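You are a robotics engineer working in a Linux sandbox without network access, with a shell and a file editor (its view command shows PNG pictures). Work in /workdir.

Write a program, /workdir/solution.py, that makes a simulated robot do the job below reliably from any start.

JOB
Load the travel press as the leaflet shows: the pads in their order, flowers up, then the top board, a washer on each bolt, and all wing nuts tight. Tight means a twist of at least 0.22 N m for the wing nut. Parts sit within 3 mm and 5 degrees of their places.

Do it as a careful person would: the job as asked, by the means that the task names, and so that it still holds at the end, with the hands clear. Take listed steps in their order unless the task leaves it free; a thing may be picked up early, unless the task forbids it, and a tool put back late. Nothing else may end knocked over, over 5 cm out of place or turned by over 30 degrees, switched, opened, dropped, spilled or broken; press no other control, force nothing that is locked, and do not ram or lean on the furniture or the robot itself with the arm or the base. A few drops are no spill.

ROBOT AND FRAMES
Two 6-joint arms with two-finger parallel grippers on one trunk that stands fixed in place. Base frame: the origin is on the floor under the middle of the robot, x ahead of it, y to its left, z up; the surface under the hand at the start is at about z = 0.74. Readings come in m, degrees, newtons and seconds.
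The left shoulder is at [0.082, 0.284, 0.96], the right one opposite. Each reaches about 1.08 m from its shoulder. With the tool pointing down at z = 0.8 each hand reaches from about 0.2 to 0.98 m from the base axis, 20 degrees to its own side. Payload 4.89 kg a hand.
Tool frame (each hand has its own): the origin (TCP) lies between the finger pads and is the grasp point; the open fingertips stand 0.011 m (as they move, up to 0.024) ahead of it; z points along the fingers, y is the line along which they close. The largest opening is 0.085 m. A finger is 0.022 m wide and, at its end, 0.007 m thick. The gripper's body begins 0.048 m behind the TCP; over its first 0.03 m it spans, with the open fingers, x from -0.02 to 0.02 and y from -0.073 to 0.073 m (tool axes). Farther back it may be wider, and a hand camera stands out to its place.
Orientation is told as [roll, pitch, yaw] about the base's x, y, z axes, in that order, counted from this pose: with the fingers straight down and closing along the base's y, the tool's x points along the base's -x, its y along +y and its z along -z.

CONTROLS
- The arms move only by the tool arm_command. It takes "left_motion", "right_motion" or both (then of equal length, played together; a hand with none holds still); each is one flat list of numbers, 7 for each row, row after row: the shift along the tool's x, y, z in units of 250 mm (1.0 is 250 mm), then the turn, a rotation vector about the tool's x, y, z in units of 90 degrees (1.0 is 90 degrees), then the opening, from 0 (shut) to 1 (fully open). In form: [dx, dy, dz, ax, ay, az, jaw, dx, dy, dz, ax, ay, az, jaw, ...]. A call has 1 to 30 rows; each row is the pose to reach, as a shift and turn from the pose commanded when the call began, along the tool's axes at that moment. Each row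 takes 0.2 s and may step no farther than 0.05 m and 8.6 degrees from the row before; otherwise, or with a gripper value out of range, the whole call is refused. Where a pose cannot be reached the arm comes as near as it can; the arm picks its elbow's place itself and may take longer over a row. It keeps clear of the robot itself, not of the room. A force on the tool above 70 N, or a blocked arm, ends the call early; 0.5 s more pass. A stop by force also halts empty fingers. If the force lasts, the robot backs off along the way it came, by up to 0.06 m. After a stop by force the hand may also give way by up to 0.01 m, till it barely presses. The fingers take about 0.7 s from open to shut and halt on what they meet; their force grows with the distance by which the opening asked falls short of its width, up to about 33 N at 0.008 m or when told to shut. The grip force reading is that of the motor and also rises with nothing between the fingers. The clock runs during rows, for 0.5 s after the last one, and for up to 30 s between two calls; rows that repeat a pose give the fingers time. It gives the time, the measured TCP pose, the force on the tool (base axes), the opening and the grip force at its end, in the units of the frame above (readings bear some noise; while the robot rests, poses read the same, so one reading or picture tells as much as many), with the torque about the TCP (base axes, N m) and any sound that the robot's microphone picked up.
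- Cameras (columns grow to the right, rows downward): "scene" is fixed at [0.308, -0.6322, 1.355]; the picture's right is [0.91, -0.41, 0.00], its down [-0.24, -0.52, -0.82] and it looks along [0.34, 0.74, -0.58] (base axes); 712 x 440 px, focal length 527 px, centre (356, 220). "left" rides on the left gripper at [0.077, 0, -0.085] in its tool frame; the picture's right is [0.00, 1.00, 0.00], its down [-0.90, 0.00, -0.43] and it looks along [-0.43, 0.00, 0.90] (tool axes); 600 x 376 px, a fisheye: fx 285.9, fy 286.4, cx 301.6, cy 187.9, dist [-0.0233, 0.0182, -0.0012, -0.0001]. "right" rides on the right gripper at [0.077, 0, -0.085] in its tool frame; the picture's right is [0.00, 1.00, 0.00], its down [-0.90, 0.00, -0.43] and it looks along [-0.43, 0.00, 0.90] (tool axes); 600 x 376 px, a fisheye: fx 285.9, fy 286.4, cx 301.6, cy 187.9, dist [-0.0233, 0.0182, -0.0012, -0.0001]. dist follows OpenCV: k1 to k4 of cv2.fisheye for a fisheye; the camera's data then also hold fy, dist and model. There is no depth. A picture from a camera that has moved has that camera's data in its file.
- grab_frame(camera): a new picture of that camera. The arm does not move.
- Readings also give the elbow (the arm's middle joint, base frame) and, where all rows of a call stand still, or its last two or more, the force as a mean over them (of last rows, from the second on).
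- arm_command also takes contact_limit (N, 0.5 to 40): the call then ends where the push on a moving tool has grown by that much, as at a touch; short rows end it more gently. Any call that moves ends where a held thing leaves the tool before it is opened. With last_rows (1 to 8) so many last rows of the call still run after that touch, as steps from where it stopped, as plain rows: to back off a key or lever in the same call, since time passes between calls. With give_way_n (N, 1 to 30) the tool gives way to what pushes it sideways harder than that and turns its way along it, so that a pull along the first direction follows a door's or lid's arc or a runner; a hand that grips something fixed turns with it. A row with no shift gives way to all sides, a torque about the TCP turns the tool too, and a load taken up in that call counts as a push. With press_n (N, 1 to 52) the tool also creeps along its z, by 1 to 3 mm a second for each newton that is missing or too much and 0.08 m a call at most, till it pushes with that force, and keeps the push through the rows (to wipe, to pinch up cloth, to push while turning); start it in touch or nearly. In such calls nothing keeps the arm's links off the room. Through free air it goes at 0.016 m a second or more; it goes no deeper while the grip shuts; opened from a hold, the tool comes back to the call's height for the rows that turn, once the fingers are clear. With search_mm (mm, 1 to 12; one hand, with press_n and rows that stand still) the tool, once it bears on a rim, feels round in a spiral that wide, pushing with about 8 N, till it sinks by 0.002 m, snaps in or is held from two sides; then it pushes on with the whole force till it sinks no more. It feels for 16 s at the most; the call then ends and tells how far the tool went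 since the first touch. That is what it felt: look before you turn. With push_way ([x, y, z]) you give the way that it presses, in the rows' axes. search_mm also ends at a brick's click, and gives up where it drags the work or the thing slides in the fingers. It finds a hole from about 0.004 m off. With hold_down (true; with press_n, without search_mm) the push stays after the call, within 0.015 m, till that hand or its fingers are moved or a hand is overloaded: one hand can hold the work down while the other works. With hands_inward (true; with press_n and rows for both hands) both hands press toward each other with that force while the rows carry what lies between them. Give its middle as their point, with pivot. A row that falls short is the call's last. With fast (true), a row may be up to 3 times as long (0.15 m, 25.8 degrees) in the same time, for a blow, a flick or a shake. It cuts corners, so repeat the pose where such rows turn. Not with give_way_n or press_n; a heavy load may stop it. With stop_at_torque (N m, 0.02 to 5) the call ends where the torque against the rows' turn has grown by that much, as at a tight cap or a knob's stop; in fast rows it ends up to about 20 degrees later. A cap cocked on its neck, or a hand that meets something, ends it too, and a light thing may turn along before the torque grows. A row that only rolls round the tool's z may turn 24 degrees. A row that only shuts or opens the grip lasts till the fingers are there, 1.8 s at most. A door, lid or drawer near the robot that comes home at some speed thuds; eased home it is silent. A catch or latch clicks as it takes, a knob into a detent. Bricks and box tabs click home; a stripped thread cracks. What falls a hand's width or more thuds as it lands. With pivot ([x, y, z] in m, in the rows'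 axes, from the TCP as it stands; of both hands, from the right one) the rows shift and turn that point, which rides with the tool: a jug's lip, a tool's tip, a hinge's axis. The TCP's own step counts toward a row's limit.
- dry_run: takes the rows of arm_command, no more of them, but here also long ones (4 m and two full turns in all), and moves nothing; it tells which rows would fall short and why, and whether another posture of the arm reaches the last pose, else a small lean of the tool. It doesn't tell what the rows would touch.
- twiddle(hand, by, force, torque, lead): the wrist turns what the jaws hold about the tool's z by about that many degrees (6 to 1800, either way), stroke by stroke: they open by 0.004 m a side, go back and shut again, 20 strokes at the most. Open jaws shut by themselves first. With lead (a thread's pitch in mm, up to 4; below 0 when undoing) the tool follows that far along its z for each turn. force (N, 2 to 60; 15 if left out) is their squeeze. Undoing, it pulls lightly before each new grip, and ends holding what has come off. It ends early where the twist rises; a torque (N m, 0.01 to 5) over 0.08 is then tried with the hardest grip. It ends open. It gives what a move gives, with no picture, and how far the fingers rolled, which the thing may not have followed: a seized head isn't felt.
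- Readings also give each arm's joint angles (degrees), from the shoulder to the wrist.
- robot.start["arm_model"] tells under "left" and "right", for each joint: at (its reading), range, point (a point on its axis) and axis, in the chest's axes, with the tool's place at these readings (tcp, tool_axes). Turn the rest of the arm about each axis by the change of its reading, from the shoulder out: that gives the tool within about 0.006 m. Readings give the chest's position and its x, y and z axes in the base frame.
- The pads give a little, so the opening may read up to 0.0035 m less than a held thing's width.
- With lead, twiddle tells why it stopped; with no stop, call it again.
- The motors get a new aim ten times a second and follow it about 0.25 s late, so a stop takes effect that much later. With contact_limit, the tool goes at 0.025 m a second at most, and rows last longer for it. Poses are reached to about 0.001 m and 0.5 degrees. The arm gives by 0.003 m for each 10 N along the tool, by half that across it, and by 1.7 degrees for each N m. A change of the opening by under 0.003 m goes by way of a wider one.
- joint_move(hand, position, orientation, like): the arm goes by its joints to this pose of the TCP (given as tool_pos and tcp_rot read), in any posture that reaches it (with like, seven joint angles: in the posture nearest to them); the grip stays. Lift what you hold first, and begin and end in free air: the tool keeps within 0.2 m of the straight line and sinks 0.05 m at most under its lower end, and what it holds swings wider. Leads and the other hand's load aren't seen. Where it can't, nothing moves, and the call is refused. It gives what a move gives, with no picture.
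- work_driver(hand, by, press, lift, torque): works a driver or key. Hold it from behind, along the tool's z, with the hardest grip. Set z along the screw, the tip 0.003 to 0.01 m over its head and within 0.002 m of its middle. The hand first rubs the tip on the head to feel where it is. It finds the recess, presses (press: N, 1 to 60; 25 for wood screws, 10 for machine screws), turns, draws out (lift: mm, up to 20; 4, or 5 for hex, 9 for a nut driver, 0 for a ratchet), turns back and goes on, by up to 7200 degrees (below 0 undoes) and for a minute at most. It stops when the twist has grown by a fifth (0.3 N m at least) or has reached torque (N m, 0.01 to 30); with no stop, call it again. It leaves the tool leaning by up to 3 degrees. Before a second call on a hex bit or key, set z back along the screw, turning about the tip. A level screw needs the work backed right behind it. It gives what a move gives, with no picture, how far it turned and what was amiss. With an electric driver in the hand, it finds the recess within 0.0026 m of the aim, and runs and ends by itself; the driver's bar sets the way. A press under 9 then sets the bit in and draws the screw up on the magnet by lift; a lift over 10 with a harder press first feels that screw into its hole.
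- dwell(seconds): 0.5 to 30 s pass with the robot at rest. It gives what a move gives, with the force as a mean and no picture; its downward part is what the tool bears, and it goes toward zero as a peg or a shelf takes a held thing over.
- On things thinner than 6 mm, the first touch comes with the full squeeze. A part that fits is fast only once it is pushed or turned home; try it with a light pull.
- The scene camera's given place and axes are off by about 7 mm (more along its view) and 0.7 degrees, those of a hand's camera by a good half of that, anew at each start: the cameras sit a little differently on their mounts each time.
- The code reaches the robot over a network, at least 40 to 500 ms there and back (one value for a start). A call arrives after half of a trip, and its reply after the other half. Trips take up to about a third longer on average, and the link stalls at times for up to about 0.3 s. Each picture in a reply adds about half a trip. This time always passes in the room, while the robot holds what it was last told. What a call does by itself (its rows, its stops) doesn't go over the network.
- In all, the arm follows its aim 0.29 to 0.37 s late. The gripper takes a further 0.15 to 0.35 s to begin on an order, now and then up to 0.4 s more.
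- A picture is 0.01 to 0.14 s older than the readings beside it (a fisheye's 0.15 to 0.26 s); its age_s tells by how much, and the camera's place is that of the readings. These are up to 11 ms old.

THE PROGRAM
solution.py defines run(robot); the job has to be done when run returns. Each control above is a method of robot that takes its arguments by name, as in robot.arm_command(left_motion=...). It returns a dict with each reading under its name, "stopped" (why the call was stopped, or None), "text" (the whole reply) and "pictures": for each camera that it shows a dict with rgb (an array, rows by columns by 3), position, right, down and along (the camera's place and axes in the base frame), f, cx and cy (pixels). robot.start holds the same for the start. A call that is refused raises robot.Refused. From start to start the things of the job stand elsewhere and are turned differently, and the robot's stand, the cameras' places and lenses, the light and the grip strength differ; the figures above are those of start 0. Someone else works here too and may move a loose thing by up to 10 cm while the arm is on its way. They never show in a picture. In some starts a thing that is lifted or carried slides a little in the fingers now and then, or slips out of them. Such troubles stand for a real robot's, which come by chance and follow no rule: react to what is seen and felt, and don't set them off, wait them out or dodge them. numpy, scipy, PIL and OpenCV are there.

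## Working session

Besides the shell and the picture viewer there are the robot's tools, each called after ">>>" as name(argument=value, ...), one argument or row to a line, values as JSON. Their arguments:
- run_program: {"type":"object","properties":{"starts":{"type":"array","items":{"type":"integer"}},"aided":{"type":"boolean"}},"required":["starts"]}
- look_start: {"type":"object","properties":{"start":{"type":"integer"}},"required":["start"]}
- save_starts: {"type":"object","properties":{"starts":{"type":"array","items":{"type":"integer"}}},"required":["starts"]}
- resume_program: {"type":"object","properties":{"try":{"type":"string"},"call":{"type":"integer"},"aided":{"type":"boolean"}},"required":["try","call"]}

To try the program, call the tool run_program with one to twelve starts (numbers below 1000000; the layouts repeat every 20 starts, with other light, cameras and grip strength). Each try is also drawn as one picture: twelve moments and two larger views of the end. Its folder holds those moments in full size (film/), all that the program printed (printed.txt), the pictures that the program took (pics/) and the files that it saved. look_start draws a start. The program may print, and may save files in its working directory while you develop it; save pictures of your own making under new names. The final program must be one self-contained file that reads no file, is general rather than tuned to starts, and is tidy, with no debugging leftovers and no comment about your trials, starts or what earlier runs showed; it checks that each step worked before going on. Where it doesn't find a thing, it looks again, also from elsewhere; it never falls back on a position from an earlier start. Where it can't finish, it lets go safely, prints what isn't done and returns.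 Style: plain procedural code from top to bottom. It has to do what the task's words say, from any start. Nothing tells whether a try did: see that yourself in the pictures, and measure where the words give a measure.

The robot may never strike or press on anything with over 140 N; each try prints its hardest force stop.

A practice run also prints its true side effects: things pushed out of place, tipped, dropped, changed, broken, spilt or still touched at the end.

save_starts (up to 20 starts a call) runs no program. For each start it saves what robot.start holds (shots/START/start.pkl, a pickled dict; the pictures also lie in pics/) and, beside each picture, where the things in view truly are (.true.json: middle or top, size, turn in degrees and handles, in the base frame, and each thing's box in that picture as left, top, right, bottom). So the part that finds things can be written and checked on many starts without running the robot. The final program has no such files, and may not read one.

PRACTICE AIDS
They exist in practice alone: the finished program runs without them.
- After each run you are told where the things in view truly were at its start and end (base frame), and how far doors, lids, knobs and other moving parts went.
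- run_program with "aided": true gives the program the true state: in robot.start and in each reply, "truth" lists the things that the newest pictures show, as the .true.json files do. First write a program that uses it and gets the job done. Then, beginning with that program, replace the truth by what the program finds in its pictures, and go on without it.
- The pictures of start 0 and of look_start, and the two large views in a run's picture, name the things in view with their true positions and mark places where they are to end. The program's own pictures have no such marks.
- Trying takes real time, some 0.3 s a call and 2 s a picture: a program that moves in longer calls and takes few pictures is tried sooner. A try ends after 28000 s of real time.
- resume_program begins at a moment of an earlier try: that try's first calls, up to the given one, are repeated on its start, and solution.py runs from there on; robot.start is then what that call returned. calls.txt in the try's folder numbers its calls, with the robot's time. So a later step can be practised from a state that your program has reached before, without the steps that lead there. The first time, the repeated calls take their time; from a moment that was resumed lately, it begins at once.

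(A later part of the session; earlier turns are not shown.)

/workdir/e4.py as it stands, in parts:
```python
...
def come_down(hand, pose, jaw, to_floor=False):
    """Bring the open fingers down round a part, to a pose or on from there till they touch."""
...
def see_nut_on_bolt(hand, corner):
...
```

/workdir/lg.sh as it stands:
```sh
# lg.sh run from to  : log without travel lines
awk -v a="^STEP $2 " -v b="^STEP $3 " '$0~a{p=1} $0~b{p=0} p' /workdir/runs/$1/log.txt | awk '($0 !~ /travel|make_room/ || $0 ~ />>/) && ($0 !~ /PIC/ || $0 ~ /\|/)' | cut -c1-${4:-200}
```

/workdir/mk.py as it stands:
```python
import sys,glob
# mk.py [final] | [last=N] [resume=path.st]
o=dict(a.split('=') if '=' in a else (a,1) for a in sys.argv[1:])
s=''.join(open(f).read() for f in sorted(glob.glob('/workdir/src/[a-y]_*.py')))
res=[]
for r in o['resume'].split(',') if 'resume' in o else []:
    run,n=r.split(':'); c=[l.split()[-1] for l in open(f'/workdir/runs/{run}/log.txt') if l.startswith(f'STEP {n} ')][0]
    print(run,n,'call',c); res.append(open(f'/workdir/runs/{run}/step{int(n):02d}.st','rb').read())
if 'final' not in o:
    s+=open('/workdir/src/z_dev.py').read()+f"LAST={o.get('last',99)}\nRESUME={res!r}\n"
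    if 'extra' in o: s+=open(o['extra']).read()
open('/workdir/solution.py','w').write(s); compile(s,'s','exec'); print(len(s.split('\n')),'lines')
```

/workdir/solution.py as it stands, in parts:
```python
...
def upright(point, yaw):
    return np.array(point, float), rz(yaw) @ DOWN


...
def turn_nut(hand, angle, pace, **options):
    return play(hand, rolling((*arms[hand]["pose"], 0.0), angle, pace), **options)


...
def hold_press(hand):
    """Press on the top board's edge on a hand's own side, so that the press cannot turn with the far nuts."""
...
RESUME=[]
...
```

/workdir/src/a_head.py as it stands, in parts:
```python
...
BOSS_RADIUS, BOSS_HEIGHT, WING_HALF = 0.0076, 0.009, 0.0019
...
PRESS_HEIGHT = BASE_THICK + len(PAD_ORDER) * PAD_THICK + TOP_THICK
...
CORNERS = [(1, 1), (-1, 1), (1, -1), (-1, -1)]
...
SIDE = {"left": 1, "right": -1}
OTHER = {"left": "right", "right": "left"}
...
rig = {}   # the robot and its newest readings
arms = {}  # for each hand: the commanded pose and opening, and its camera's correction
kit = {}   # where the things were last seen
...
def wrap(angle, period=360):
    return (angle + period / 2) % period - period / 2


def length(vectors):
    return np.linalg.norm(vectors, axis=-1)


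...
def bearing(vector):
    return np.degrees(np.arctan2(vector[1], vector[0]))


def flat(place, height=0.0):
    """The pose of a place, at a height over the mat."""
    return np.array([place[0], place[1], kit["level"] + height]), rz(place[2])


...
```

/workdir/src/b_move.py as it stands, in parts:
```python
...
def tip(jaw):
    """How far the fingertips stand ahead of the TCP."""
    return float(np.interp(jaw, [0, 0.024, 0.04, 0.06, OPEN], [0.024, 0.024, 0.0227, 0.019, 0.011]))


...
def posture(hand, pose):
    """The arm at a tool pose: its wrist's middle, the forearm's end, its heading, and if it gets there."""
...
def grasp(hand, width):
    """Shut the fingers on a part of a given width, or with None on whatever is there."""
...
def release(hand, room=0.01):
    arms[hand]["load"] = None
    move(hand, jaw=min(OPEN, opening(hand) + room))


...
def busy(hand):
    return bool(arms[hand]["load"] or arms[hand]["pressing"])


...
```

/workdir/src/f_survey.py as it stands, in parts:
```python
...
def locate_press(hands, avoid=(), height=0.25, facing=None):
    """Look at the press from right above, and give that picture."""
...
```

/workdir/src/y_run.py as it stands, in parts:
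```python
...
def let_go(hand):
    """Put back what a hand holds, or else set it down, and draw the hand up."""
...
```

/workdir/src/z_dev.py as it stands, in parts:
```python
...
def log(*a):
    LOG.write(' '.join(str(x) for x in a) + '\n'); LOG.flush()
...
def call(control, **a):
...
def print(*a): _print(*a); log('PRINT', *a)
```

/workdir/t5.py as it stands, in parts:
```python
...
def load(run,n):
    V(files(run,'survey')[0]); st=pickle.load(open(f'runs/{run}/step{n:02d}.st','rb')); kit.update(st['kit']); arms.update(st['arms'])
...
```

```bash
cd /workdir; sh lg.sh 018_start26 3 4 230 | grep -v "DRY\|let_go" | sed 's/lay_pad\///' | head -30; echo; for s in 27 28; do sh lg.sh 018_start$s 20 22 400 | grep "turn_nut\|STEP" | sed 's/tighten_nut\///' | cut -c1-110; done
```

```text
STEP 3 lay_pad ('yellow',) call 95
   = locate_sheet [[0.4697, 0.3553, -4.1078], 0.028]  3.2s
   = choose_hold {'hand': 'left', 'side': -90, 'roll': -1, 'turn': 0, 'slope': 45, 'tilt': 21, 'offset': 0.01, 'depth': 0.016, 'swing': 0}  0.2s
102 213.9 take_pad/sink l [484.4,427.0,787.1] [-45.0,-0.1,-4.0] [0.0,0.7,-0.6] T 0.03 o 30.4 0.0  
103 215.6 take_pad l [483.2,409.9,786.8] [-45.0,-0.1,-4.0] [0.3,-0.7,0.3] T 0.0 o 30.4 0.0  
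104 219.2 take_pad l [484.7,416.0,815.0] [-69.0,-0.2,-4.1] [-0.7,-0.5,-0.1] T -0.03 o 10.2 0.1  | yello[470,353,788]-94,21
105 221.0 take_pad/grasp l [484.7,416.0,815.0] [-69.0,-0.2,-4.1] [0.2,0.2,-0.7] T 0.02 o 4.0 33.8  | yello[470,352,790]-94,21
106 222.6 take_pad l [484.3,416.2,845.0] [-69.0,-0.2,-4.1] [0.2,-0.2,-0.8] T 0.01 o 0.0 30.5  | yello[473,329,776]-105,4
PRINT lay_pad yellow - the part slipped out of the fingers
   = locate_sheet [[0.4726, 0.3299, -14.2679], 0.028]  2.9s
   = choose_hold {'hand': 'left', 'side': -90, 'roll': -1, 'turn': 0, 'slope': 45, 'tilt': 21, 'offset': 0.01, 'depth': 0.016, 'swing': 0}  0.3s
118 244.6 take_pad/sink l [500.0,398.2,786.6] [-44.9,0.0,-14.1] [0.1,-0.1,-0.2] T 0.05 o 30.2 0.0  
119 246.3 take_pad l [496.7,385.4,786.9] [-44.4,0.0,-14.1] [0.8,7.5,-0.2] T 0.02 o 31.1 3.3  | green[551,12,766]-89,0 yello[470,319,776]-104,4 pink[624,346,775]-88,0 blue[468,190,775]-92,0 white[628,-324,775]-86,0 top[620,
120 249.9 take_pad l [498.4,386.5,816.0] [-68.9,0.1,-14.1] [0.1,-1.2,0.2] T 0.0 o 7.9 0.0  | green[550,7,766]-89,0 yello[468,314,776]-104,4 pink[621,341,775]-87,0 blue[466,184,775]-91,0 white[629,-329,775]-85,0 top[620,-16
121 251.6 take_pad/grasp l [498.5,386.5,816.0] [-68.9,0.1,-14.1] [-0.3,-0.2,0.3] T 0.02 o 0.0 29.3  
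122 253.3 take_pad/grasp/release l [498.5,386.5,816.0] [-68.9,0.1,-14.1] [-0.3,-0.1,-0.5] T 0.0 o 10.2 0.1  
123 257.0 take_pad l [499.9,397.6,787.5] [-45.0,0.1,-14.3] [-1.1,0.1,-0.4] T -0.01 o 30.4 0.1  
PRINT lay_pad yellow - the fingers missed the part
   = locate_sheet [[0.4677, 0.315, -13.8728], 0.028]  3.0s
   = choose_hold {'hand': 'left', 'side': -90, 'roll': -1, 'turn': 0, 'slope': 45, 'tilt': 21, 'offset': 0.01, 'depth': 0.016, 'swing': 0}  0.3s
134 278.2 take_pad/sink l [495.0,383.6,787.1] [-45.1,0.3,-13.9] [0.7,0.3,-0.1] T 0.01 o 29.6 0.0  
135 280.0 take_pad l [492.7,370.5,787.3] [-44.5,0.2,-13.8] [1.0,7.6,1.4] T 0.03 o 30.7 2.9  | green[550,-2,766]-89,0 yello[466,304,776]-104,4 pink[619,332,775]-87,0 blue[464,175,775]-91,0 white[630,-338,775]-85,0 top[620,-
136 283.6 take_pad l [491.8,371.9,814.8] [-69.0,0.1,-13.6] [0.3,0.9,0.4] T -0.01 o 9.3 0.0  | green[549,-7,766]-88,0 yello[464,300,776]-104,4 pink[616,327,775]-87,0 blue[462,169,775]-90,0 white[630,-342,775]-85,0 top[620,-
137 285.4 take_pad/grasp l [491.8,371.9,814.8] [-69.0,0.1,-13.6] [0.1,0.5,0.0] T -0.05 o 0.0 30.1  
138 287.1 take_pad/grasp/release l [491.8,371.9,814.8] [-69.0,0.1,-13.6] [-0.2,0.1,-1.1] T 0.0 o 10.1 0.1  
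139 290.8 take_pad l [494.7,383.7,786.8] [-45.0,0.0,-13.9] [0.3,-0.5,-0.1] T -0.03 o 30.2 0.1  
PRINT lay_pad yellow - the fingers missed the part
   = locate_sheet [[0.4638, 0.3007, -13.8076], 0.028]  2.9s
   = choose_hold {'hand': 'left', 'side': -90, 'roll': -1, 'turn': 90, 'slope': 45, 'tilt': 21, 'offset': 0, 'depth': 0.016, 'swing': 0}  1.6s
150 313.2 take_pad/sink l [480.7,371.4,786.1] [-45.0,0.0,-13.8] [-0.1,-0.5,-0.5] T 0.01 o 30.3 0.1  

STEP 20 tighten_nut ((1, 1),) call 769
791 1765.3 turn_nut l [658.1,72.2,821.5] [0.2,-0.1,-55.2] [2.2,0.4,0.4] T -0.02 o 14.4 29.0 >> stopped in row 
792 1766.5 feels_tight/turn_nut l [658.0,72.1,821.5] [0.3,-0.1,-56.5] [2.3,-1.0,0.3] T 0.34 o 14.8 28.6  | gre
793 1767.7 feels_tight/turn_nut l [658.1,72.0,821.5] [0.2,-0.1,-57.9] [2.3,-0.6,0.2] T 0.54 o 14.8 28.5  | was
STEP 21 tighten_nut ((-1, 1),) call 796
806 1789.6 turn_nut l [550.3,76.0,822.7] [0.2,0.0,-23.4] [2.1,0.7,-0.3] T 0.0 o 14.6 28.8 >> stopped in row 5 
807 1790.8 feels_tight/turn_nut l [550.2,75.9,822.7] [0.2,-0.1,-24.1] [2.4,-0.3,-0.3] T 0.27 o 14.6 28.6  
808 1791.9 feels_tight/turn_nut l [550.4,75.9,822.7] [0.1,0.1,-25.4] [2.9,-0.7,0.4] T 0.5 o 14.9 29.3  
STEP 20 tighten_nut ((1, 1),) call 902
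928 1702.2 turn_nut l [664.1,70.7,822.1] [-0.3,0.4,-62.0] [0.8,0.9,-0.3] T -0.07 o 14.3 42.3 >> stopped in row
929 1703.1 feels_tight/turn_nut l [664.1,70.7,822.1] [-0.3,0.4,-63.3] [2.7,-0.4,0.3] T 0.11 o 14.3 41.9  | win
930 1704.0 feels_tight/turn_nut l [664.1,70.7,822.1] [-0.3,0.5,-64.5] [2.1,2.1,1.0] T 0.53 o 14.9 42.2  | gree
STEP 21 tighten_nut ((-1, 1),) call 933
941 1720.5 turn_nut l [556.0,78.3,822.0] [-0.1,0.1,17.4] [1.4,-0.3,1.3] T -0.06 o 14.8 41.4 >> stopped in row 
942 1721.3 feels_tight/turn_nut l [556.0,78.3,822.0] [-0.1,0.1,16.4] [3.3,-0.7,0.0] T 0.06 o 14.4 41.9  | wing
943 1722.2 turn_nut l [557.7,79.3,822.2] [-0.2,-0.2,15.8] [6.6,2.4,0.6] T 0.05 o 14.4 41.6 >> stopped in row 2
944 1723.1 feels_tight/turn_nut l [557.6,79.2,822.2] [-0.1,-0.2,14.0] [7.0,-1.0,1.0] T 0.47 o 14.4 42.3  | gre
```

```bash
cd /workdir && grep -B46 -A12 "PRINT start_nut" runs/018_start35/log.txt | grep -v "hop \|DRY" | sed 's/start_nut\///' | cut -c1-200
```

```text
504 902.6  r [557.4,120.8,868.4] [0.0,14.1,-0.2] [0.3,-0.2,0.1] T -0.03 o 85.0 0.0  
STEP 14 start_nut ((1, -1),) call 504
506 906.0 take_nut/locate_part/look_round/look_near/look/travel r [394.4,-110.5,821.9] [0.1,10.1,0.1] [-0.1,0.2,0.6] T -0.04 o 85.0 0.1  
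508 PIC s072_right_look_round.pkl 
510 910.1 take_nut/locate_part/look_round/look_near/look/travel r [334.4,-50.6,812.7] [0.2,10.1,0.1] [0.2,0.3,0.5] T 0.03 o 85.0 0.1  
512 PIC s073_right_look_round.pkl 
514 914.4 take_nut/locate_part/look_round/look_near/look/travel r [334.7,-171.9,812.2] [0.2,10.1,0.1] [0.6,-0.2,0.4] T -0.03 o 85.0 0.0  
516 PIC s074_right_look_round.pkl 
   = see_nut [0.6072, [[0.3324, -0.117, 0.7485], [-0.2, -0.3, 15.8]]]  8.7s
518 927.4 take_nut/pick_up/come_down/travel r [331.5,-117.6,796.9] [0.0,0.1,15.7] [-1.0,-0.7,0.0] T -0.02 o 49.2 0.1  
519 928.4 take_nut/pick_up/come_down/centre r [332.6,-117.5,796.8] [0.0,0.0,15.6] [-0.3,-0.3,0.8] T 0.0 o 49.2 0.1  
520 930.6 take_nut/pick_up/come_down/sink r [333.8,-116.4,773.1] [0.0,0.1,15.6] [0.3,-0.3,0.5] T -0.01 o 49.2 0.2  
521 931.5 take_nut/pick_up/come_down/centre r [333.1,-117.1,773.5] [0.0,0.0,15.6] [0.3,-0.9,0.0] T 0.04 o 49.2 0.1  
522 933.5 take_nut/pick_up/grasp r [333.0,-117.1,773.4] [0.0,0.0,15.6] [0.5,0.7,0.7] T 0.0 o 39.1 42.0  | wing[332,-118,750]106,1
523 935.1 take_nut/pick_up r [333.6,-117.2,804.1] [0.0,0.1,15.6] [0.0,0.2,-1.1] T 0.03 o 39.1 42.6  | wing[333,-117,781]106,1
524 941.1 feel_bolt/hover/travel r [555.5,57.8,859.8] [-0.3,0.1,172.9] [0.2,0.5,-1.0] T 0.0 o 39.1 42.3  | wing[556,58,837]-97,2
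525 942.1 feel_bolt/hover/centre r [554.6,57.8,860.0] [-0.3,0.1,172.9] [-0.3,-0.4,-1.0] T -0.01 o 39.1 42.3  | wing[555,58,837]-97,2
526 943.9 feel_bolt/hover/sink r [555.4,57.8,842.9] [-0.3,0.1,172.9] [0.0,-0.4,-0.1] T 0.0 o 39.1 42.8  | wing[556,58,820]-97,2
527 945.9 feel_bolt/sink r [554.9,57.8,837.7] [-0.3,0.1,172.9] [0.2,0.3,1.0] T -0.02 o 39.1 42.1 >> TOUCH | wing[556,58,815]-97,2
529 PIC s075_right_feel_bolt.pkl 
in hand 0.44 [ 0.0006 -0.0001  0.    ] -0.0007 0 [0.0006 0.     0.0234]
   = feel_bolt [0.555, 0.0646, 0.8377]  0.2s
531 950.7 seat/sink r [555.8,64.5,837.2] [-0.3,0.1,172.9] [0.1,-0.1,0.6] T -0.01 o 39.1 42.7 >> TOUCH | blue[503,121,778]-91,0 washe[448,67,795]-92,0 wing[556,65,814]-97,4
533 953.6 seat/sink r [555.7,64.7,837.2] [-0.3,0.1,172.9] [-0.2,0.3,0.3] T -0.01 o 39.1 42.4 >> TOUCH 
535 956.7 seat/sink r [555.7,64.5,836.6] [0.4,0.2,172.9] [0.0,0.5,-1.2] T -0.01 o 39.1 42.0 >> TOUCH | green[504,121,766]-91,0 yello[503,117,770]-91,0 pink[503,117,774]-92,0 blue[503,121,778]-92,0 whi
537 959.8 seat/sink r [556.1,64.2,836.7] [-0.1,0.1,172.9] [0.2,-0.6,0.5] T -0.02 o 39.1 42.5 >> TOUCH | green[505,121,766]-91,0 yello[505,118,770]-91,0 pink[505,118,774]-92,0 blue[505,122,778]-91,0 wh
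539 962.6 seat/sink r [553.8,63.9,838.5] [-0.1,0.1,172.9] [-0.4,0.1,0.2] T -0.01 o 39.1 43.0 >> TOUCH | wing[554,64,815]-96,0
541 965.6 seat/sink r [556.0,63.9,836.7] [-0.1,0.1,172.9] [-0.5,-0.8,0.2] T -0.01 o 39.1 42.8 >> TOUCH 
543 968.8 seat/sink r [554.6,66.7,838.3] [-0.1,0.1,172.9] [-0.3,0.0,0.2] T 0.0 o 39.1 42.7 >> TOUCH | wing[555,67,815]-96,0
545 971.8 seat/sink r [553.9,62.6,838.4] [-0.1,0.1,172.9] [-0.1,0.1,0.4] T 0.02 o 39.1 42.9 >> TOUCH | wing[555,63,815]-96,0
547 975.0 seat/sink r [556.6,65.2,837.1] [-0.1,0.1,172.9] [0.2,0.1,1.7] T 0.01 o 39.1 42.5 >> TOUCH | green[505,122,766]-90,0 yello[506,119,770]-90,0 pink[506,119,774]-90,0 white[505,122,782]-90,0 top
549 978.0 seat/sink r [553.1,65.2,838.5] [-0.1,0.1,172.9] [-0.2,0.2,1.2] T -0.04 o 39.1 42.3 >> TOUCH | wing[554,65,815]-96,1
551 981.0 seat/sink r [556.2,62.9,838.5] [-0.1,0.1,172.9] [-0.3,-0.8,0.9] T -0.03 o 39.1 42.5 >> TOUCH | wing[557,63,815]-96,1
553 984.0 seat/sink r [556.3,67.2,838.4] [-0.1,0.1,172.9] [0.3,-0.8,0.9] T -0.01 o 39.1 42.2 >> TOUCH | wing[557,67,815]-96,1
PRINT start_nut (1, -1) - it does not go over the bolt
554 985.0 let_go l [459.8,521.2,1000.1] [0.2,0.0,-0.1] [0.0,-0.9,0.6] T 0.02 o 85.2 0.0  
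555 991.2 let_go/travel r [332.6,-117.0,793.0] [-0.1,0.0,15.6] [0.0,-1.2,-0.4] T -0.01 o 39.1 42.1  | wing[332,-117,770]106,1
556 993.4 let_go/sink r [334.0,-116.8,774.0] [-0.1,0.0,15.6] [0.0,0.2,0.5] T 0.02 o 39.1 41.8  | wing[333,-117,751]106,1
557 995.3 let_go r [334.0,-116.8,774.0] [-0.1,0.0,15.6] [-0.1,-0.4,0.4] T -0.02 o 48.6 0.0  | wing[333,-117,750]106,0
558 997.5 let_go r [333.2,-116.4,884.6] [-0.1,-0.1,15.6] [-0.3,-0.2,-0.4] T 0.0 o 48.6 0.1  
559 998.4 let_go l [459.8,521.2,1000.1] [0.2,0.0,-0.1] [-0.3,-0.6,-0.3] T 0.03 o 85.2 0.0  
560 999.4 let_go r [333.3,-116.4,884.4] [-0.1,0.0,15.5] [-0.1,-0.7,-0.2] T -0.03 o 48.6 0.0  
562 1003.1 take_nut/locate_part/search_metal/locate_bolts/locate_press/look_near/look/travel l [555.4,119.8,867.3] [0.0,14.1,-1.4] [0.7,-0.2,0.4] T -0.02 o 85.2 0.1  
564 PIC s076_left_locate_press.pkl 
   = see_press True [0.5048, 0.1204, -0.9619] 0.4s
566 1008.2 take_nut/locate_part/search_metal/overview/look_near/look/travel l [614.6,401.1,957.3] [0.2,14.9,0.2] [0.2,-0.7,-0.1] T -0.04 o 85.2 0.2  
568 PIC s077_left_search_metal.pkl 
```

```bash
cd /workdir && cat > seats.py <<'E'
import sys,glob,re,ast
for f in sorted(glob.glob(f'runs/{sys.argv[1]}_start*/log.txt')):
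    print(f.split('/')[1][9:],end=': ')
    for l in open(f):
        m=re.match(r'\d+ [\d.]+ (\S+) ([lr]) (\[.*?\])',l)
        if m and m[1]==sys.argv[2]+'/feel_bolt/sink':
            z=ast.literal_eval(m[3])[2]; t=re.findall(r'\[\d+,-?\d+,81[3-7]\]-?\d+,(\d+)',l); print('|',m[2]+'t'+(t[0] if t else '?'),end=' ')
        if l.startswith('in hand'): w=float(l.split()[-1].strip(']') or l.split()[-2])
        if m and m[1]==sys.argv[2]+'/seat/sink':
            if w: print(f'w{w*1000:.0f}',end=' '); w=None
            print(f'{z-ast.literal_eval(m[3])[2]:.1f}',end=' ')
        if 'does not go over' in l: print('FAIL',end=' ')
    print()
E
python seats.py 018 start_nut; python seats.py 018 lay_washer | sed 's/[lr]t? w[0-9]* //g'; for s in 27 28; do grep -o "STEP [12][0-9] tight\|wing\[6[56][0-9],[67][0-9],80[34]\]-\?[0-9]*\|top\[[0-9,]*\]-[0-9]*" runs/018_start$s/log.txt | sed 's/\[.*\]/ /' | uniq | tr '\n' ';' | sed 's/.*STEP 16/STEP 16/' | sed 's/STEP/\nSTEP/g' | cut -c1-400; done
```

```text
20: | rt1 w19 1.8 | rt1 w18 1.9 | lt1 w20 1.7 | rt0 w23 1.5 
22: | rt0 w18 1.6 | rt1 w19 1.3 | rt0 w24 1.5 | lt1 w19 0.0 0.9 0.7 0.2 -1.4 -1.2 -2.3 -2.1 -2.2 -2.6 -2.1 -2.4 FAIL | rt1 w18 1.5 
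26: 
27: | rt0 w19 1.7 | rt1 w23 1.8 | rt1 w24 1.5 | rt1 w23 1.6 
28: | rt1 w23 1.8 | rt1 w18 -0.1 0.0 -0.1 -0.2 -1.2 -0.5 -1.3 1.0 -0.6 -0.8 -0.7 0.4 FAIL | rt1 w19 1.6 | rt0 w19 1.6 | rt1 w18 1.8 
30: | rt0 w19 1.6 | rt0 w23 1.4 | rt1 w18 1.9 | lt1 w19 1.4 
31: | rt0 w19 1.6 | lt1 w19 1.6 | lt1 w18 1.5 | rt1 w19 1.2 
32: | rt0 w19 0.7 1.5 | rt1 w19 1.4 | rt0 w19 -0.5 0.8 0.6 0.3 -0.9 0.5 -0.6 -0.4 -1.5 -1.1 -0.4 -1.6 FAIL | rt0 w18 1.8 | rt1 w19 1.1 
33: 
34: | rt1 w19 1.3 | rt0 w19 1.9 | rt0 w19 1.5 | rt0 w19 1.5 
35: | lt1 w18 1.5 | rt2 w20 1.6 | rt2 w23 0.5 0.5 1.1 1.0 -0.8 1.0 -0.6 -0.7 0.6 -0.8 -0.8 -0.7 FAIL | rt2 w23 1.3 | rt1 w19 1.7 
38: | rt0 w19 1.6 | rt0 w19 1.4 | rt1 w19 1.8 | rt2 w19 1.3 
20: | 7.6 | 6.5 | 7.4 | 7.4 
22: | 7.7 | 7.3 | 8.0 | 8.5 FAIL 
26: 
27: | 7.4 | 7.7 | 6.7 | 0.8 7.7 
28: | 7.9 | 7.7 | 7.6 | 9.0 FAIL 
30: | 7.5 | 7.4 | 7.9 | 7.6 
31: | 7.7 | 0.2 0.1 7.8 | 8.3 | 6.0 
32: | 7.1 | 8.2 | 7.8 | 7.5 FAIL 
33: 
34: | 7.7 | 7.6 | 0.9 8.1 | 7.9 
35: | 7.5 | -0.2 0.0 -0.3 8.0 | 7.2 | 7.6 FAIL 
38: | 7.5 | 7.9 | 0.0 0.3 0.3 8.0 | 0.6 1.1 0.1 7.7 

STEP 16 tight;top -91;wing -86;wing -87;wing 112;top -91;wing -30;wing -31;
STEP 17 tight;top -91;wing -30;top -91;wing -29;top -91;wing -29;wing -26;top -91;wing -26;
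STEP 18 tight;top -91;wing -26;top -91;wing -25;top -91;wing -22;top -91;wing -22;top -91;top -92;
STEP 19 tight;wing -23;
STEP 20 tight;wing -23;wing -22;wing -20;wing -31;
STEP 21 tight;top -92;wing -31;

STEP 16 tight;top -91;wing -89;wing 91;top -91;wing -34;top -91;wing -36;top -91;wing -37;
STEP 17 tight;top -91;wing -37;top -93;wing -38;top -93;wing -38;
STEP 18 tight;top -93;wing -38;top -93;wing -36;top -93;wing -34;top -93;wing -35;top -93;top -94;
STEP 19 tight;top -94;wing -35;top -93;top -94;top -93;top -94;
STEP 20 tight;wing -35;wing -34;wing -33;wing -37;wing -39;
STEP 21 tight;top -95;wing -41;
```

```bash
cd /workdir && cat > x_probe.py <<'E'
def probe(corner):
    hand = "left" if corner[1] > 0 else "right"
    if not busy(OTHER[hand]):
        let_go(hand)
        locate_press([hand, OTHER[hand]])
        hold_press(OTHER[hand])
    nut = see_nut_on_bolt(hand, corner)
    spot = flat([*nut[0][:2], 0], PRESS_HEIGHT + 0.004 + tip(0))[0]
    heading = posture(hand, upright(spot, 0))[2]
    come_down(hand, upright(spot, heading + 60 + wrap(bearing(nut[1][:, 1]) - heading - 60, 180) - 15), 0.04)
    grasp(hand, 2 * BOSS_RADIUS)
    out = []
    for i in range(40):
        turn_nut(hand, 1.5, 2)
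        r = call('dwell', seconds=0.5)
        ts = [t for t in r['truth'] if 'wing' in t['name'] and length(np.array(t['centre'][:2]) - spot[:2]) < 0.02]
        tp = [t for t in r['truth'] if 'top' in t['name']]
        out.append((r[hand + '_tcp_rot'][2], r[hand + '_ft_torque'][2], ts and ts[0]['yaw'], tp and tp[0]['yaw']))
        if r[hand + '_ft_torque'][2] > 0.6: break
    log('PROBE', corner, str(out).replace(' ', ''))
def run(robot):
    rig.update(robot.start, robot=robot)
    st = pickle.loads(RESUME[0]); kit.update(st['kit']); arms.update(st['arms'])
    for h in SIDE: let_go(h)
    locate_press(['left'])
    for i in range(4):
        r = call('dwell', seconds=30)
        log('WAIT', [(t['yaw'], t['centre'][2]) for t in r['truth'] if 'wing' in t['name']])
    for c in CORNERS: probe(c)
E
python mk.py resume=018_start27:20 extra=x_probe.py
```

```text
018_start27 20 call 769
1723 lines
```

>>> resume_program(
  try="018_start27",
  call=769,
  aided=true,
)

```text
start 27: the program crashed; ended at 1940 s after 68 calls; force stops 0; side effects: none; picture: runs/019_start27/film.png
truly, at the start (base frame, m): green blotting pad middle [0.677, 0.2, 0.775], turned -87.0 degrees; yellow blotting pad middle [0.52, 0.355, 0.775], turned -94.0 degrees; pink blotting pad middle [0.677, 0.355, 0.775], turned -88.0 degrees; blue blotting pad middle [0.52, 0.2, 0.775], turned -92.0 degrees; white blotting pad middle [0.677, -0.315, 0.775], turned -86.0 degrees; travel press top middle [0.67, -0.155, 0.765], turned -90.0 degrees; washer middle [0.548, -0.12, 0.758], turned -90.0 degrees; washer middle [0.548, -0.186, 0.758], turned -90.0 degrees; washer middle [0.548, -0.252, 0.758], turned -90.0 degrees; washer middle [0.548, -0.318, 0.758], turned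 -90.0 degrees; wing nut middle [0.451, -0.123, 0.759], turned 6.0 degrees; wing nut middle [0.417, -0.081, 0.75], turned -171.0 degrees; wing nut middle [0.656, -0.417, 0.75], turned 92.0 degrees; wing nut middle [0.417, -0.195, 0.75], turned -30.0 degrees; travel press work board middle [0.602, 0.02, 0.756], turned -90.0 degrees; travel press base middle [0.602, 0.02, 0.777], turned -90.0 degrees
truly, at the end (base frame, m): green blotting pad middle [0.604, 0.06, 0.765], turned -107.0 degrees; yellow blotting pad middle [0.603, 0.058, 0.768], turned -107.0 degrees; pink blotting pad middle [0.604, 0.058, 0.772], turned -106.0 degrees; blue blotting pad middle [0.604, 0.058, 0.776], turned -107.0 degrees; travel press top middle [0.604, 0.057, 0.797], turned -106.0 degrees; washer middle [0.639, -0.01, 0.793], turned -114.0 degrees; washer middle [0.567, 0.125, 0.792], turned -109.0 degrees; washer middle [0.536, 0.022, 0.792], turned -109.0 degrees; washer middle [0.67, 0.094, 0.793], turned 159.0 degrees; wing nut middle [0.67, 0.094, 0.804], turned -45.0 degrees; wing nut middle [0.566, 0.125, 0.803], turned -2.0 degrees; wing nut middle [0.639, -0.009, 0.804], turned -86.0 degrees; wing nut middle [0.536, 0.021, 0.803], turned 138.0 degrees; travel press work board middle [0.602, 0.02, 0.756], turned -90.0 degrees; travel press base middle [0.603, 0.058, 0.777], turned -106.0 degrees; travel press leaflet middle [0.91, 0.071, 0.873], turned -89.0 degrees
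Traceback (most recent call last):
  File "solution.py", line 1722, in run
    for c in CORNERS: probe(c)
                      ~~~~~^^^
  File "solution.py", line 1700, in probe
    nut = see_nut_on_bolt(hand, corner)
  File "solution.py", line 1508, in see_nut_on_bolt
    view = look_near([hand], about, BOLT_HEIGHT + 0.16, facing=-SIDE[hand] * facing)
  File "solution.py", line 859, in look_near
    view = look(hands, spot, height, **options)
  File "solution.py", line 852, in look
    travel(hand, pose, jaw)
    ~~~~~~^^^^^^^^^^^^^^^^^
  File "solution.py", line 403, in travel
    play(hand, rows)
    ~~~~^^^^^^^^^^^^
  File "solution.py", line 292, in play
    raise Mishap("the part slipped out of the fingers")
<run_path>.Mishap: the part slipped out of the fingers
```

```bash
cd /workdir; grep "PROBE\|WAIT" runs/019_start27/log.txt | sed 's/\.0\([,)]\)/\1/g'
```

```text
WAIT [(-23, 0.804), (5, 0.803), (-74, 0.804), (150, 0.803)]
WAIT [(-23, 0.804), (5, 0.803), (-74, 0.804), (150, 0.803)]
WAIT [(-23, 0.804), (5, 0.803), (-74, 0.804), (150, 0.803)]
WAIT [(-23, 0.804), (5, 0.803), (-74, 0.804), (150, 0.803)]
PROBE (1, 1) [(-36.6,-0.02,-20,-92),(-38.2,-0.01,-20,-92),(-39.8,0.02,-20,-92),(-41.2,-0.02,-20,-92),(-42.7,0.09,-21,-92),(-44.1,0,-22,-92),(-45.5,0.07,-23,-92),(-47.3,0.02,-24,-92),(-48.7,0.05,-26,-92),(-50.1,0.07,-27,-92),(-51.5,0.07,-29,-92),(-53.2,0.11,-30,-92),(-54.4,0.13,-31,-92),(-56.1,0.23,-31,-92),(-56.9,0.38,-31,-92),(-58.5,0.59,-31,-92),(-59.5,0.8,-31,-92)]
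```

```bash
cd /workdir && cat > creep.py <<'E'
import sys,glob,re,ast,numpy as np
for f in sorted(glob.glob(f'runs/{sys.argv[1]}*/log.txt')):
    top=None;step=0;nuts={};res={};rel={}
    for l in open(f):
        if l.startswith('STEP'): 
            step=int(l.split()[1])
            for c in res: res[c].append(nuts[c]-top[1]-rel[c])
        for n,p,y in re.findall(r'(wing|top)(\[[-\d,]+\])(-?\d+)',l):
            p=np.array(eval(p))
            if n=='top': top=(p,int(y))
            elif step>=16: nuts[tuple(np.sign(p-top[0])[:2].tolist())]=int(y)
        if 'feels_tight' in l and 16<=step<=19:
            c=[(1,1),(-1,1),(1,-1),(-1,-1)][step-16]; rel[c]=nuts[c]-top[1]; res[c]=[re.search(r' T (\S+)',l)[1]]
    print(f.split('/')[1],*[str(v).replace(' ','') for v in res.values()])
E
python creep.py 018; python - <<'E'
import pickle,glob
d=pickle.load(open(sorted(glob.glob('/workdir/runs/018_start27/s*.pkl'))[-1],'rb'))
print([t for t in d['truth'] if 'wing' in t['name']][0]); print([k for k in d['r']])
E
grep -h -i "sound\|click\|crack\|thud" runs/018_start*/log.txt | cut -d'>' -f3 | cut -c1-90 | sort | uniq -c | sort -rn | head
```

```text
018_start20 ['0.5',0,0,7,6,6] ['0.51',0,7,7,8] ['0.52',0,-1,-1] ['0.65',0,0]
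018_start22 ['0.6',0,0,6,7,7] ['0.51',0,5,5,5] ['0.62',0,0,0] ['0.56',0,0]
018_start26
018_start27 ['0.41',0,5,10,9,1,1,1] ['0.43',0,4,4,9,0,0] ['0.42',0,-1,0,0,0] ['0.59',0,3,3,3]
018_start28 ['0.66',0,1,5,5,1,0,0] ['0.46',0,3,2,8,0,0] ['0.53',0,0,2,1,1] ['0.44',0,4,2,2]
018_start30 ['0.52',0,0,1,2,2] ['0.46',1,2,1,1] ['0.59',0,0,0] ['0.57',0,0]
018_start31 ['0.55',0,1,6,6,6] ['0.54',0,5,5,5] ['0.61',0,0,0] ['0.56',0,0]
018_start32 ['0.44',0,0,5,6,6] ['0.58',0,7,8,8] ['0.56',0,1,1] ['0.55',0,0]
018_start33
018_start34 ['0.5',0,0,13,13,12] ['0.49',0,7,7,7] ['0.44',0,0,0] ['0.57',0,0]
018_start35 ['0.42',0,-1,5,2,2] ['0.65',0,5,4,4] ['0.63',0,-1,-1] ['0.54',0,0]
018_start38 ['0.5',1,1,6,6,6] ['0.41',0,3,3,3] ['0.54',0,0,0] ['0.54',0,1]
{'name': 'wing nut', 'centre': [0.658, 0.072, 0.803], 'size': [0.039, 0.016, 0.02], 'yaw': -31.0, 'tilt': 0, 'foot_top_z': [0.793, 0.813]}
['stopped', 'text', 'time_s', 'left_tool_pos', 'left_tcp_rot', 'left_force', 'left_ft_torque', 'left_opening', 'left_gripper_force', 'left_joint angles', 'left_elbow', 'right_tool_pos', 'right_tcp_rot', 'right_force', 'right_ft_torque', 'right_opening', 'right_gripper_force', 'right_joint angles', 'right_elbow', 'chest position', 'chest axes', 'arm_model', 'left_mean force', 'right_mean force', 'right_still pressing with', 'left_still pressing with']
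```

```bash
cd /workdir && sh lg.sh 018_start27 16 19 900 | python -c "
import sys,re
for l in sys.stdin:
    w=re.findall(r'wing\[6[56]\d,[67]\d,80\d\]-?\d+,\d+',l)
    if w or 'STEP' in l or 'feels' in l or 'stopped' in l: print(l.split('|')[0].split('>>')[0].replace('tighten_nut/','').strip()[:130], 'STOP' if '>>' in l else '', *w)
"
```

```text
STEP 16 tighten_nut ((1, 1),) call 606 
629 1297.7 turn_nut l [657.4,71.7,820.8] [0.0,0.0,-89.3] [-2.5,0.1,-0.1] T 0.05 o 15.8 29.1  wing[657,71,807]91,0
631 1306.7 turn_nut l [656.6,71.1,820.0] [0.2,-0.1,-89.5] [2.4,-3.7,0.1] T 0.04 o 15.8 29.0  wing[657,72,807]-89,0
633 1315.4 turn_nut l [656.7,71.3,819.9] [0.1,0.1,-89.2] [1.0,-0.5,-0.6] T 0.02 o 15.8 28.5  wing[657,72,806]92,0
635 1324.7 turn_nut l [656.4,71.6,820.2] [0.2,0.3,-89.2] [0.8,-1.0,-0.4] T 0.04 o 15.8 28.7  wing[657,72,805]-88,0
637 1333.6 turn_nut l [656.4,72.0,820.1] [0.1,0.1,-89.1] [0.3,-1.1,-0.2] T 0.06 o 15.8 28.8  wing[657,72,805]93,0
639 1342.4 turn_nut l [656.5,71.5,820.1] [-0.1,0.0,-89.2] [-3.2,-1.0,-0.3] T 0.05 o 15.8 28.8  wing[657,72,804]-86,0
640 1346.9 take_anew l [656.7,71.9,820.9] [0.1,-0.2,90.6] [-1.8,-0.5,2.6] T 0.01 o 15.8 29.1  wing[657,72,804]-87,0
641 1350.9 turn_nut l [656.6,71.9,820.4] [0.2,-0.1,-89.1] [-0.6,-1.5,-0.7] T 0.07 o 14.4 29.2  wing[657,72,804]112,0
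643 1360.2 turn_nut l [657.3,71.3,820.4] [0.0,0.0,-55.7] [0.7,-0.7,-0.8] T 0.09 o 15.1 29.1 STOP wing[658,71,803]-30,0
644 1361.4 feels_tight/turn_nut l [657.3,71.2,820.5] [0.1,0.0,-56.6] [0.9,-0.5,0.3] T 0.41 o 15.1 28.5  wing[658,71,803]-31,0
STEP 17 tighten_nut ((-1, 1),) call 647 
659 1398.6 turn_nut l [549.5,72.5,821.5] [0.0,0.2,-92.2] [-2.3,-0.7,-1.0] T 0.03 o 16.0 28.2  wing[657,71,803]-30,0
673 1454.7 let_go r [599.6,-53.0,876.4] [43.8,-0.1,-1.6] [0.4,0.0,-0.5] T -0.01 o 0.0 23.6  wing[657,72,804]-29,1
686 1481.7 hold_press/sink r [600.6,-53.4,814.0] [43.4,0.3,-0.8] [0.9,-0.5,2.2] T -0.06 o 0.0 23.7 STOP wing[657,72,803]-29,0
687 1483.7 hold_press r [600.9,-53.7,811.5] [44.1,0.0,-0.7] [-4.6,-0.5,21.7] T 0.01 o 0.0 23.6  wing[657,72,803]-26,0
696 1504.5 turn_nut l [549.0,73.9,821.9] [0.2,0.0,-23.1] [0.8,0.8,0.4] T 0.03 o 14.7 28.5 STOP
697 1505.7 feels_tight/turn_nut l [549.0,73.8,822.0] [0.3,0.0,-23.9] [-1.7,2.7,1.0] T 0.43 o 14.7 28.8  wing[658,72,803]-26,0
STEP 18 tighten_nut ((1, -1),) call 700 
701 1511.9 let_go r [600.3,-52.2,875.3] [43.4,0.3,-0.8] [-0.7,-0.2,-0.5] T 0.0 o 0.0 24.0  wing[658,72,804]-26,1
712 1534.5 hold_press/sink l [604.0,90.8,810.8] [-44.0,-0.1,-1.1] [-0.4,1.3,0.7] T -0.01 o 0.1 23.7 STOP wing[658,72,803]-25,0
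713 1536.5 hold_press l [604.1,91.2,810.4] [-44.7,-0.3,-1.2] [-5.7,0.6,20.8] T -0.1 o 0.1 23.2  wing[658,73,803]-22,0
719 1549.0 come_down/sink r [653.5,-34.6,820.9] [0.0,-0.3,-7.6] [0.1,-0.7,0.2] T 0.06 o 32.1 0.1  wing[658,72,803]-22,0
736 1614.3 turn_nut r [654.7,-35.5,821.6] [-0.2,0.3,82.1] [1.1,-0.2,0.1] T -0.02 o 14.6 29.2 STOP
737 1615.5 feels_tight/turn_nut r [654.6,-35.6,821.6] [-0.3,0.3,80.9] [0.0,0.1,0.4] T 0.42 o 14.8 28.9 
```

```bash
cd /workdir && cat > x_probe.py <<'E'
TR = {}
_c2 = call
def call(control, **a):
    r = _c2(control, **a)
    for t in r.get('truth') or []:
        if 'wing' in t['name']: TR[tuple(int(x) for x in np.sign(np.array(t['centre'][:2]) - kit['press'][:2]))] = t
        if 'top' in t['name']: TR['top'] = t
    return r
def yaws(): return [int(TR[c]['yaw']) if c in TR else None for c in CORNERS + ['top']]
def grip(hand, corner):
    nut = see_nut_on_bolt(hand, corner)
    spot = flat([*nut[0][:2], 0], PRESS_HEIGHT + 0.004 + tip(0))[0]
    heading = posture(hand, upright(spot, 0))[2]
    come_down(hand, upright(spot, heading + 20 + wrap(bearing(nut[1][:, 1]) - heading - 20, 180)), 0.032)
    grasp(hand, 2 * BOSS_RADIUS)
def slow(hand, corner, step, count, limit):
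    out = []
    for i in range(count):
        turn_nut(hand, step, 5)
        out.append((rig[hand + '_tcp_rot'][2], rig[hand + '_ft_torque'][2], int(TR[corner]['yaw'])))
        if abs(rig[hand + '_ft_torque'][2]) > limit: break
    log('PROBE', corner, step, str(out).replace(' ', ''), yaws())
def run(robot):
    rig.update(robot.start, robot=robot)
    st = pickle.loads(RESUME[0]); kit.update(st['kit']); arms.update(st['arms'])
    c = (1, -1)
    grip('right', c); log('PROBE', yaws())
    slow('right', c, -2, 14, 0.7)
    slow('right', c, 2, 40, 1.0)
    release('right'); log('PROBE released', yaws()); grasp('right', 2 * BOSS_RADIUS); log('PROBE', yaws())
    slow('right', c, -2, 14, 0.7)
    release('right')
E
python mk.py resume=018_start27:20 extra=x_probe.py
```

```text
018_start27 20 call 769
1726 lines
```

>>> resume_program(
  try="018_start27",
  call=769,
  aided=true,
)

```text
start 27: the program ran to its end; ended at 1808 s after 68 calls; force stops 0; side effects: travel press top is still touched; picture: runs/020_start27/film.png
truly, at the start (base frame, m): green blotting pad middle [0.677, 0.2, 0.775], turned -87.0 degrees; yellow blotting pad middle [0.52, 0.355, 0.775], turned -94.0 degrees; pink blotting pad middle [0.677, 0.355, 0.775], turned -88.0 degrees; blue blotting pad middle [0.52, 0.2, 0.775], turned -92.0 degrees; white blotting pad middle [0.677, -0.315, 0.775], turned -86.0 degrees; travel press top middle [0.67, -0.155, 0.765], turned -90.0 degrees; washer middle [0.548, -0.12, 0.758], turned -90.0 degrees; washer middle [0.548, -0.186, 0.758], turned -90.0 degrees; washer middle [0.548, -0.252, 0.758], turned -90.0 degrees; washer middle [0.548, -0.318, 0.758], turned -90.0 degrees; wing nut middle [0.451, -0.123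, 0.759], turned 6.0 degrees; wing nut middle [0.417, -0.081, 0.75], turned -171.0 degrees; wing nut middle [0.656, -0.417, 0.75], turned 92.0 degrees; wing nut middle [0.417, -0.195, 0.75], turned -30.0 degrees; travel press work board middle [0.602, 0.02, 0.756], turned -90.0 degrees; travel press base middle [0.602, 0.02, 0.777], turned -90.0 degrees
truly, at the end (base frame, m): green blotting pad middle [0.603, 0.021, 0.765], turned -92.0 degrees; yellow blotting pad middle [0.603, 0.019, 0.769], turned -93.0 degrees; pink blotting pad middle [0.603, 0.02, 0.772], turned -92.0 degrees; travel press top middle [0.603, 0.019, 0.797], turned -92.0 degrees; washer middle [0.654, -0.037, 0.792], turned -100.0 degrees; washer middle [0.551, 0.075, 0.791], turned -96.0 degrees; washer middle [0.546, -0.032, 0.791], turned -95.0 degrees; washer middle [0.659, 0.071, 0.792], turned 172.0 degrees; wing nut middle [0.659, 0.071, 0.803], turned -23.0 degrees; wing nut middle [0.551, 0.075, 0.803], turned 5.0 degrees; wing nut middle [0.655, -0.037, 0.804], turned -54.0 degrees; wing nut middle [0.547, -0.033, 0.802], turned 150.0 degrees; travel press work board middle [0.602, 0.02, 0.756], turned -90.0 degrees; travel press base middle [0.603, 0.019, 0.777], turned -92.0 degrees; travel press leaflet middle [0.91, 0.071, 0.873], turned -89.0 degrees
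```

```bash
cd /workdir; grep "PROBE\|WAIT" runs/020_start27/log.txt
```

```text
PROBE [-23, 5, -74, 150, -92]
PROBE (1, -1) -2 [(108.3,-0.03,-72),(110.4,-0.04,-70),(112.4,-0.01,-68),(114.5,-0.05,-66),(116.2,-0.04,-64),(118.3,-0.03,-62),(120.4,-0.06,-60),(122.4,-0.03,-58),(124.4,-0.03,-56),(126.3,-0.02,-54),(128.4,-0.03,-52),(130.4,-0.05,-50),(132.5,-0.04,-48),(134.2,-0.04,-46)] [-23, 5, -46, 150, -92]
PROBE (1, -1) 2 [(132.4,0.03,-48),(130.4,0.03,-50),(128.4,-0.01,-52),(126.4,0.01,-54),(124.4,0.04,-56),(122.4,0.03,-58),(120.3,0.07,-60),(118.4,0.03,-62),(116.5,-0.01,-64),(114.5,0.04,-66),(112.6,0.04,-68),(110.7,0.03,-70),(108.7,0.03,-72),(106.6,0.02,-74),(104.5,0.11,-74),(102.5,0.08,-74),(100.6,0.06,-74),(98.6,0.06,-74),(96.5,0.03,-74),(94.4,0.0,-74),(92.3,-0.01,-74),(90.2,0.0,-74),(88.6,-0.01,-74),(86.6,0.06,-74),(84.6,0.1,-74),(82.8,0.14,-74),(80.9,0.3,-74),(79.3,0.58,-74),(77.9,0.87,-74),(76.3,1.17,-74)] [-23, 4, -74, 150, -93]
PROBE released [-23, 4, -74, 150, -93]
PROBE [-23, 4, -74, 150, -93]
PROBE (1, -1) -2 [(77.2,0.58,-74),(78.8,0.33,-74),(80.6,0.08,-74),(82.3,-0.02,-74),(84.3,-0.04,-72),(86.2,-0.05,-70),(88.3,-0.07,-68),(90.3,-0.05,-66),(92.3,-0.02,-64),(94.5,-0.06,-62),(96.5,-0.05,-60),(98.5,-0.03,-58),(100.1,-0.03,-56),(102.2,-0.02,-54)] [-23, 5, -54, 150, -92]
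```

```bash
cd /workdir && cat > creep2.py <<'E'
import sys,glob,re,ast,numpy as np
for f in sys.argv[1:]:
    top=None;step=0;nuts={};last=None;print(f)
    for l in open(f'runs/{f}/log.txt'):
        if l.startswith('STEP'): step=int(l.split()[1])
        for n,p,y in re.findall(r'(wing|top)(\[[-\d,]+\])(-?\d+)',l):
            p=np.array(eval(p))
            if n=='top': top=(p,int(y))
            elif step>=16 and top: nuts[tuple(np.sign(p-top[0])[:2].tolist())]=int(y)
        if step==18:
            now=(nuts.get((1,1)),nuts.get((-1,1)),top[1])
            if now!=last: print('  ',now,l.split('|')[0].split('>>')[0].replace('tighten_nut/','').strip()[:120])
            last=now
E
python creep2.py 018_start20 018_start34 018_start30 018_start32
```

```text
018_start20
   (-31, 4, -91) STEP 18 tighten_nut ((1, -1),) call 686
   (-31, 5, -91) 687 1384.3 let_go r [651.0,50.3,873.6] [43.9,-0.2,-2.0] [0.3,0.0,0.4] T 0.03 o 0.0 14.1
   (-29, 7, -92) 698 1406.1 hold_press/sink l [655.9,191.3,810.8] [-44.0,-0.1,-2.2] [-4.3,4.9,9.6] T -0.06 o 0.0 15.9
   (-25, 10, -92) 699 1407.9 hold_press l [655.9,191.6,810.3] [-44.7,-0.2,-2.3] [-4.8,-0.9,21.7] T -0.04 o 0.0 14.9
   (-26, 10, -92) 714 1454.1 turn_nut r [706.6,65.0,821.3] [-0.1,-0.4,-42.5] [4.1,-4.4,0.4] T 0.06 o 14.4 20.9
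   (-26, 9, -93) 720 1479.1 turn_nut r [705.1,65.5,821.5] [-0.5,0.0,38.6] [-2.4,-1.5,-0.2] T 0.19 o 15.2 20.4
018_start34
   (-29, -168, -91) STEP 18 tighten_nut ((1, -1),) call 673
   (-29, -167, -91) 674 1389.1 let_go r [551.9,48.4,875.2] [43.9,0.1,-0.3] [0.0,0.2,-0.4] T -0.01 o 0.0 21.8
   (-25, -165, -91) 685 1410.7 hold_press/sink l [553.8,189.7,810.8] [-44.4,-0.1,-2.3] [1.3,0.1,1.0] T 0.13 o 0.3 21.7
   (-18, -162, -91) 686 1412.5 hold_press l [554.4,189.4,810.4] [-45.0,-0.3,-2.3] [-3.3,1.4,23.3] T 0.01 o 0.3 21.4
   (-17, -162, -91) 695 1434.4 turn_nut r [605.8,64.6,820.9] [0.1,-0.1,-39.2] [0.0,1.2,0.0] T 0.04 o 15.6 26.6
   (-17, -162, -92) 705 1477.4 turn_nut r [605.7,64.8,820.8] [-0.1,0.3,-39.3] [-1.6,-0.8,0.4] T -0.01 o 15.4 27.1
   (-17, -162, -91) 706 1482.0 take_anew r [605.5,65.2,821.4] [0.2,0.0,140.8] [-0.3,-2.8,-0.1] T -0.04 o 15.4 27.0
   (-17, -162, -92) 707 1484.9 turn_nut r [605.2,65.3,821.2] [0.0,0.1,76.1] [-2.5,-2.1,-0.3] T 0.26 o 14.3 26.4
018_start30
   (161, -137, -92) STEP 18 tighten_nut ((1, -1),) call 685
   (162, -137, -92) 686 1451.8 let_go r [646.8,-0.8,873.7] [44.1,0.0,-1.6] [0.5,0.2,0.6] T 0.01 o 0.0 26.8
   (162, -137, -93) 700 1481.1 see_nut_on_bolt/look_near/look/travel r [764.7,64.8,880.2] [0.0,0.0,39.8] [-0.7,0.2,-0.3] T -0.01 o 85.3 0.1
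   (160, -138, -94) 719 1550.4 turn_nut r [702.2,14.2,822.3] [-0.1,0.3,38.6] [-4.2,-1.4,0.1] T 0.21 o 14.8 32.9
018_start32
   (-64, -131, -92) STEP 18 tighten_nut ((1, -1),) call 785
   (-63, -129, -92) 786 1519.7 let_go r [499.5,47.1,874.5] [43.9,-0.1,-1.0] [-0.3,0.8,-0.1] T 0.01 o 0.0 19.6
   (-61, -128, -92) 797 1539.8 hold_press/sink l [504.2,189.9,811.1] [-44.0,0.3,-2.9] [1.0,0.4,1.3] T 0.0 o 0.0 17.9
   (-59, -124, -92) 798 1541.6 hold_press l [505.0,189.6,810.2] [-44.7,-0.1,-2.9] [-2.3,0.3,19.5] T -0.07 o 0.0 17.7
   (-59, -124, -93) 811 1579.5 turn_nut r [554.4,62.0,822.4] [0.2,-0.3,-37.4] [1.7,-2.5,-0.2] T 0.01 o 15.6 24.2
   (-60, -125, -93) 819 1611.5 turn_nut r [553.9,62.7,822.0] [-0.2,-0.3,34.5] [-1.6,-0.9,-0.1] T 0.15 o 14.9 23.8
```

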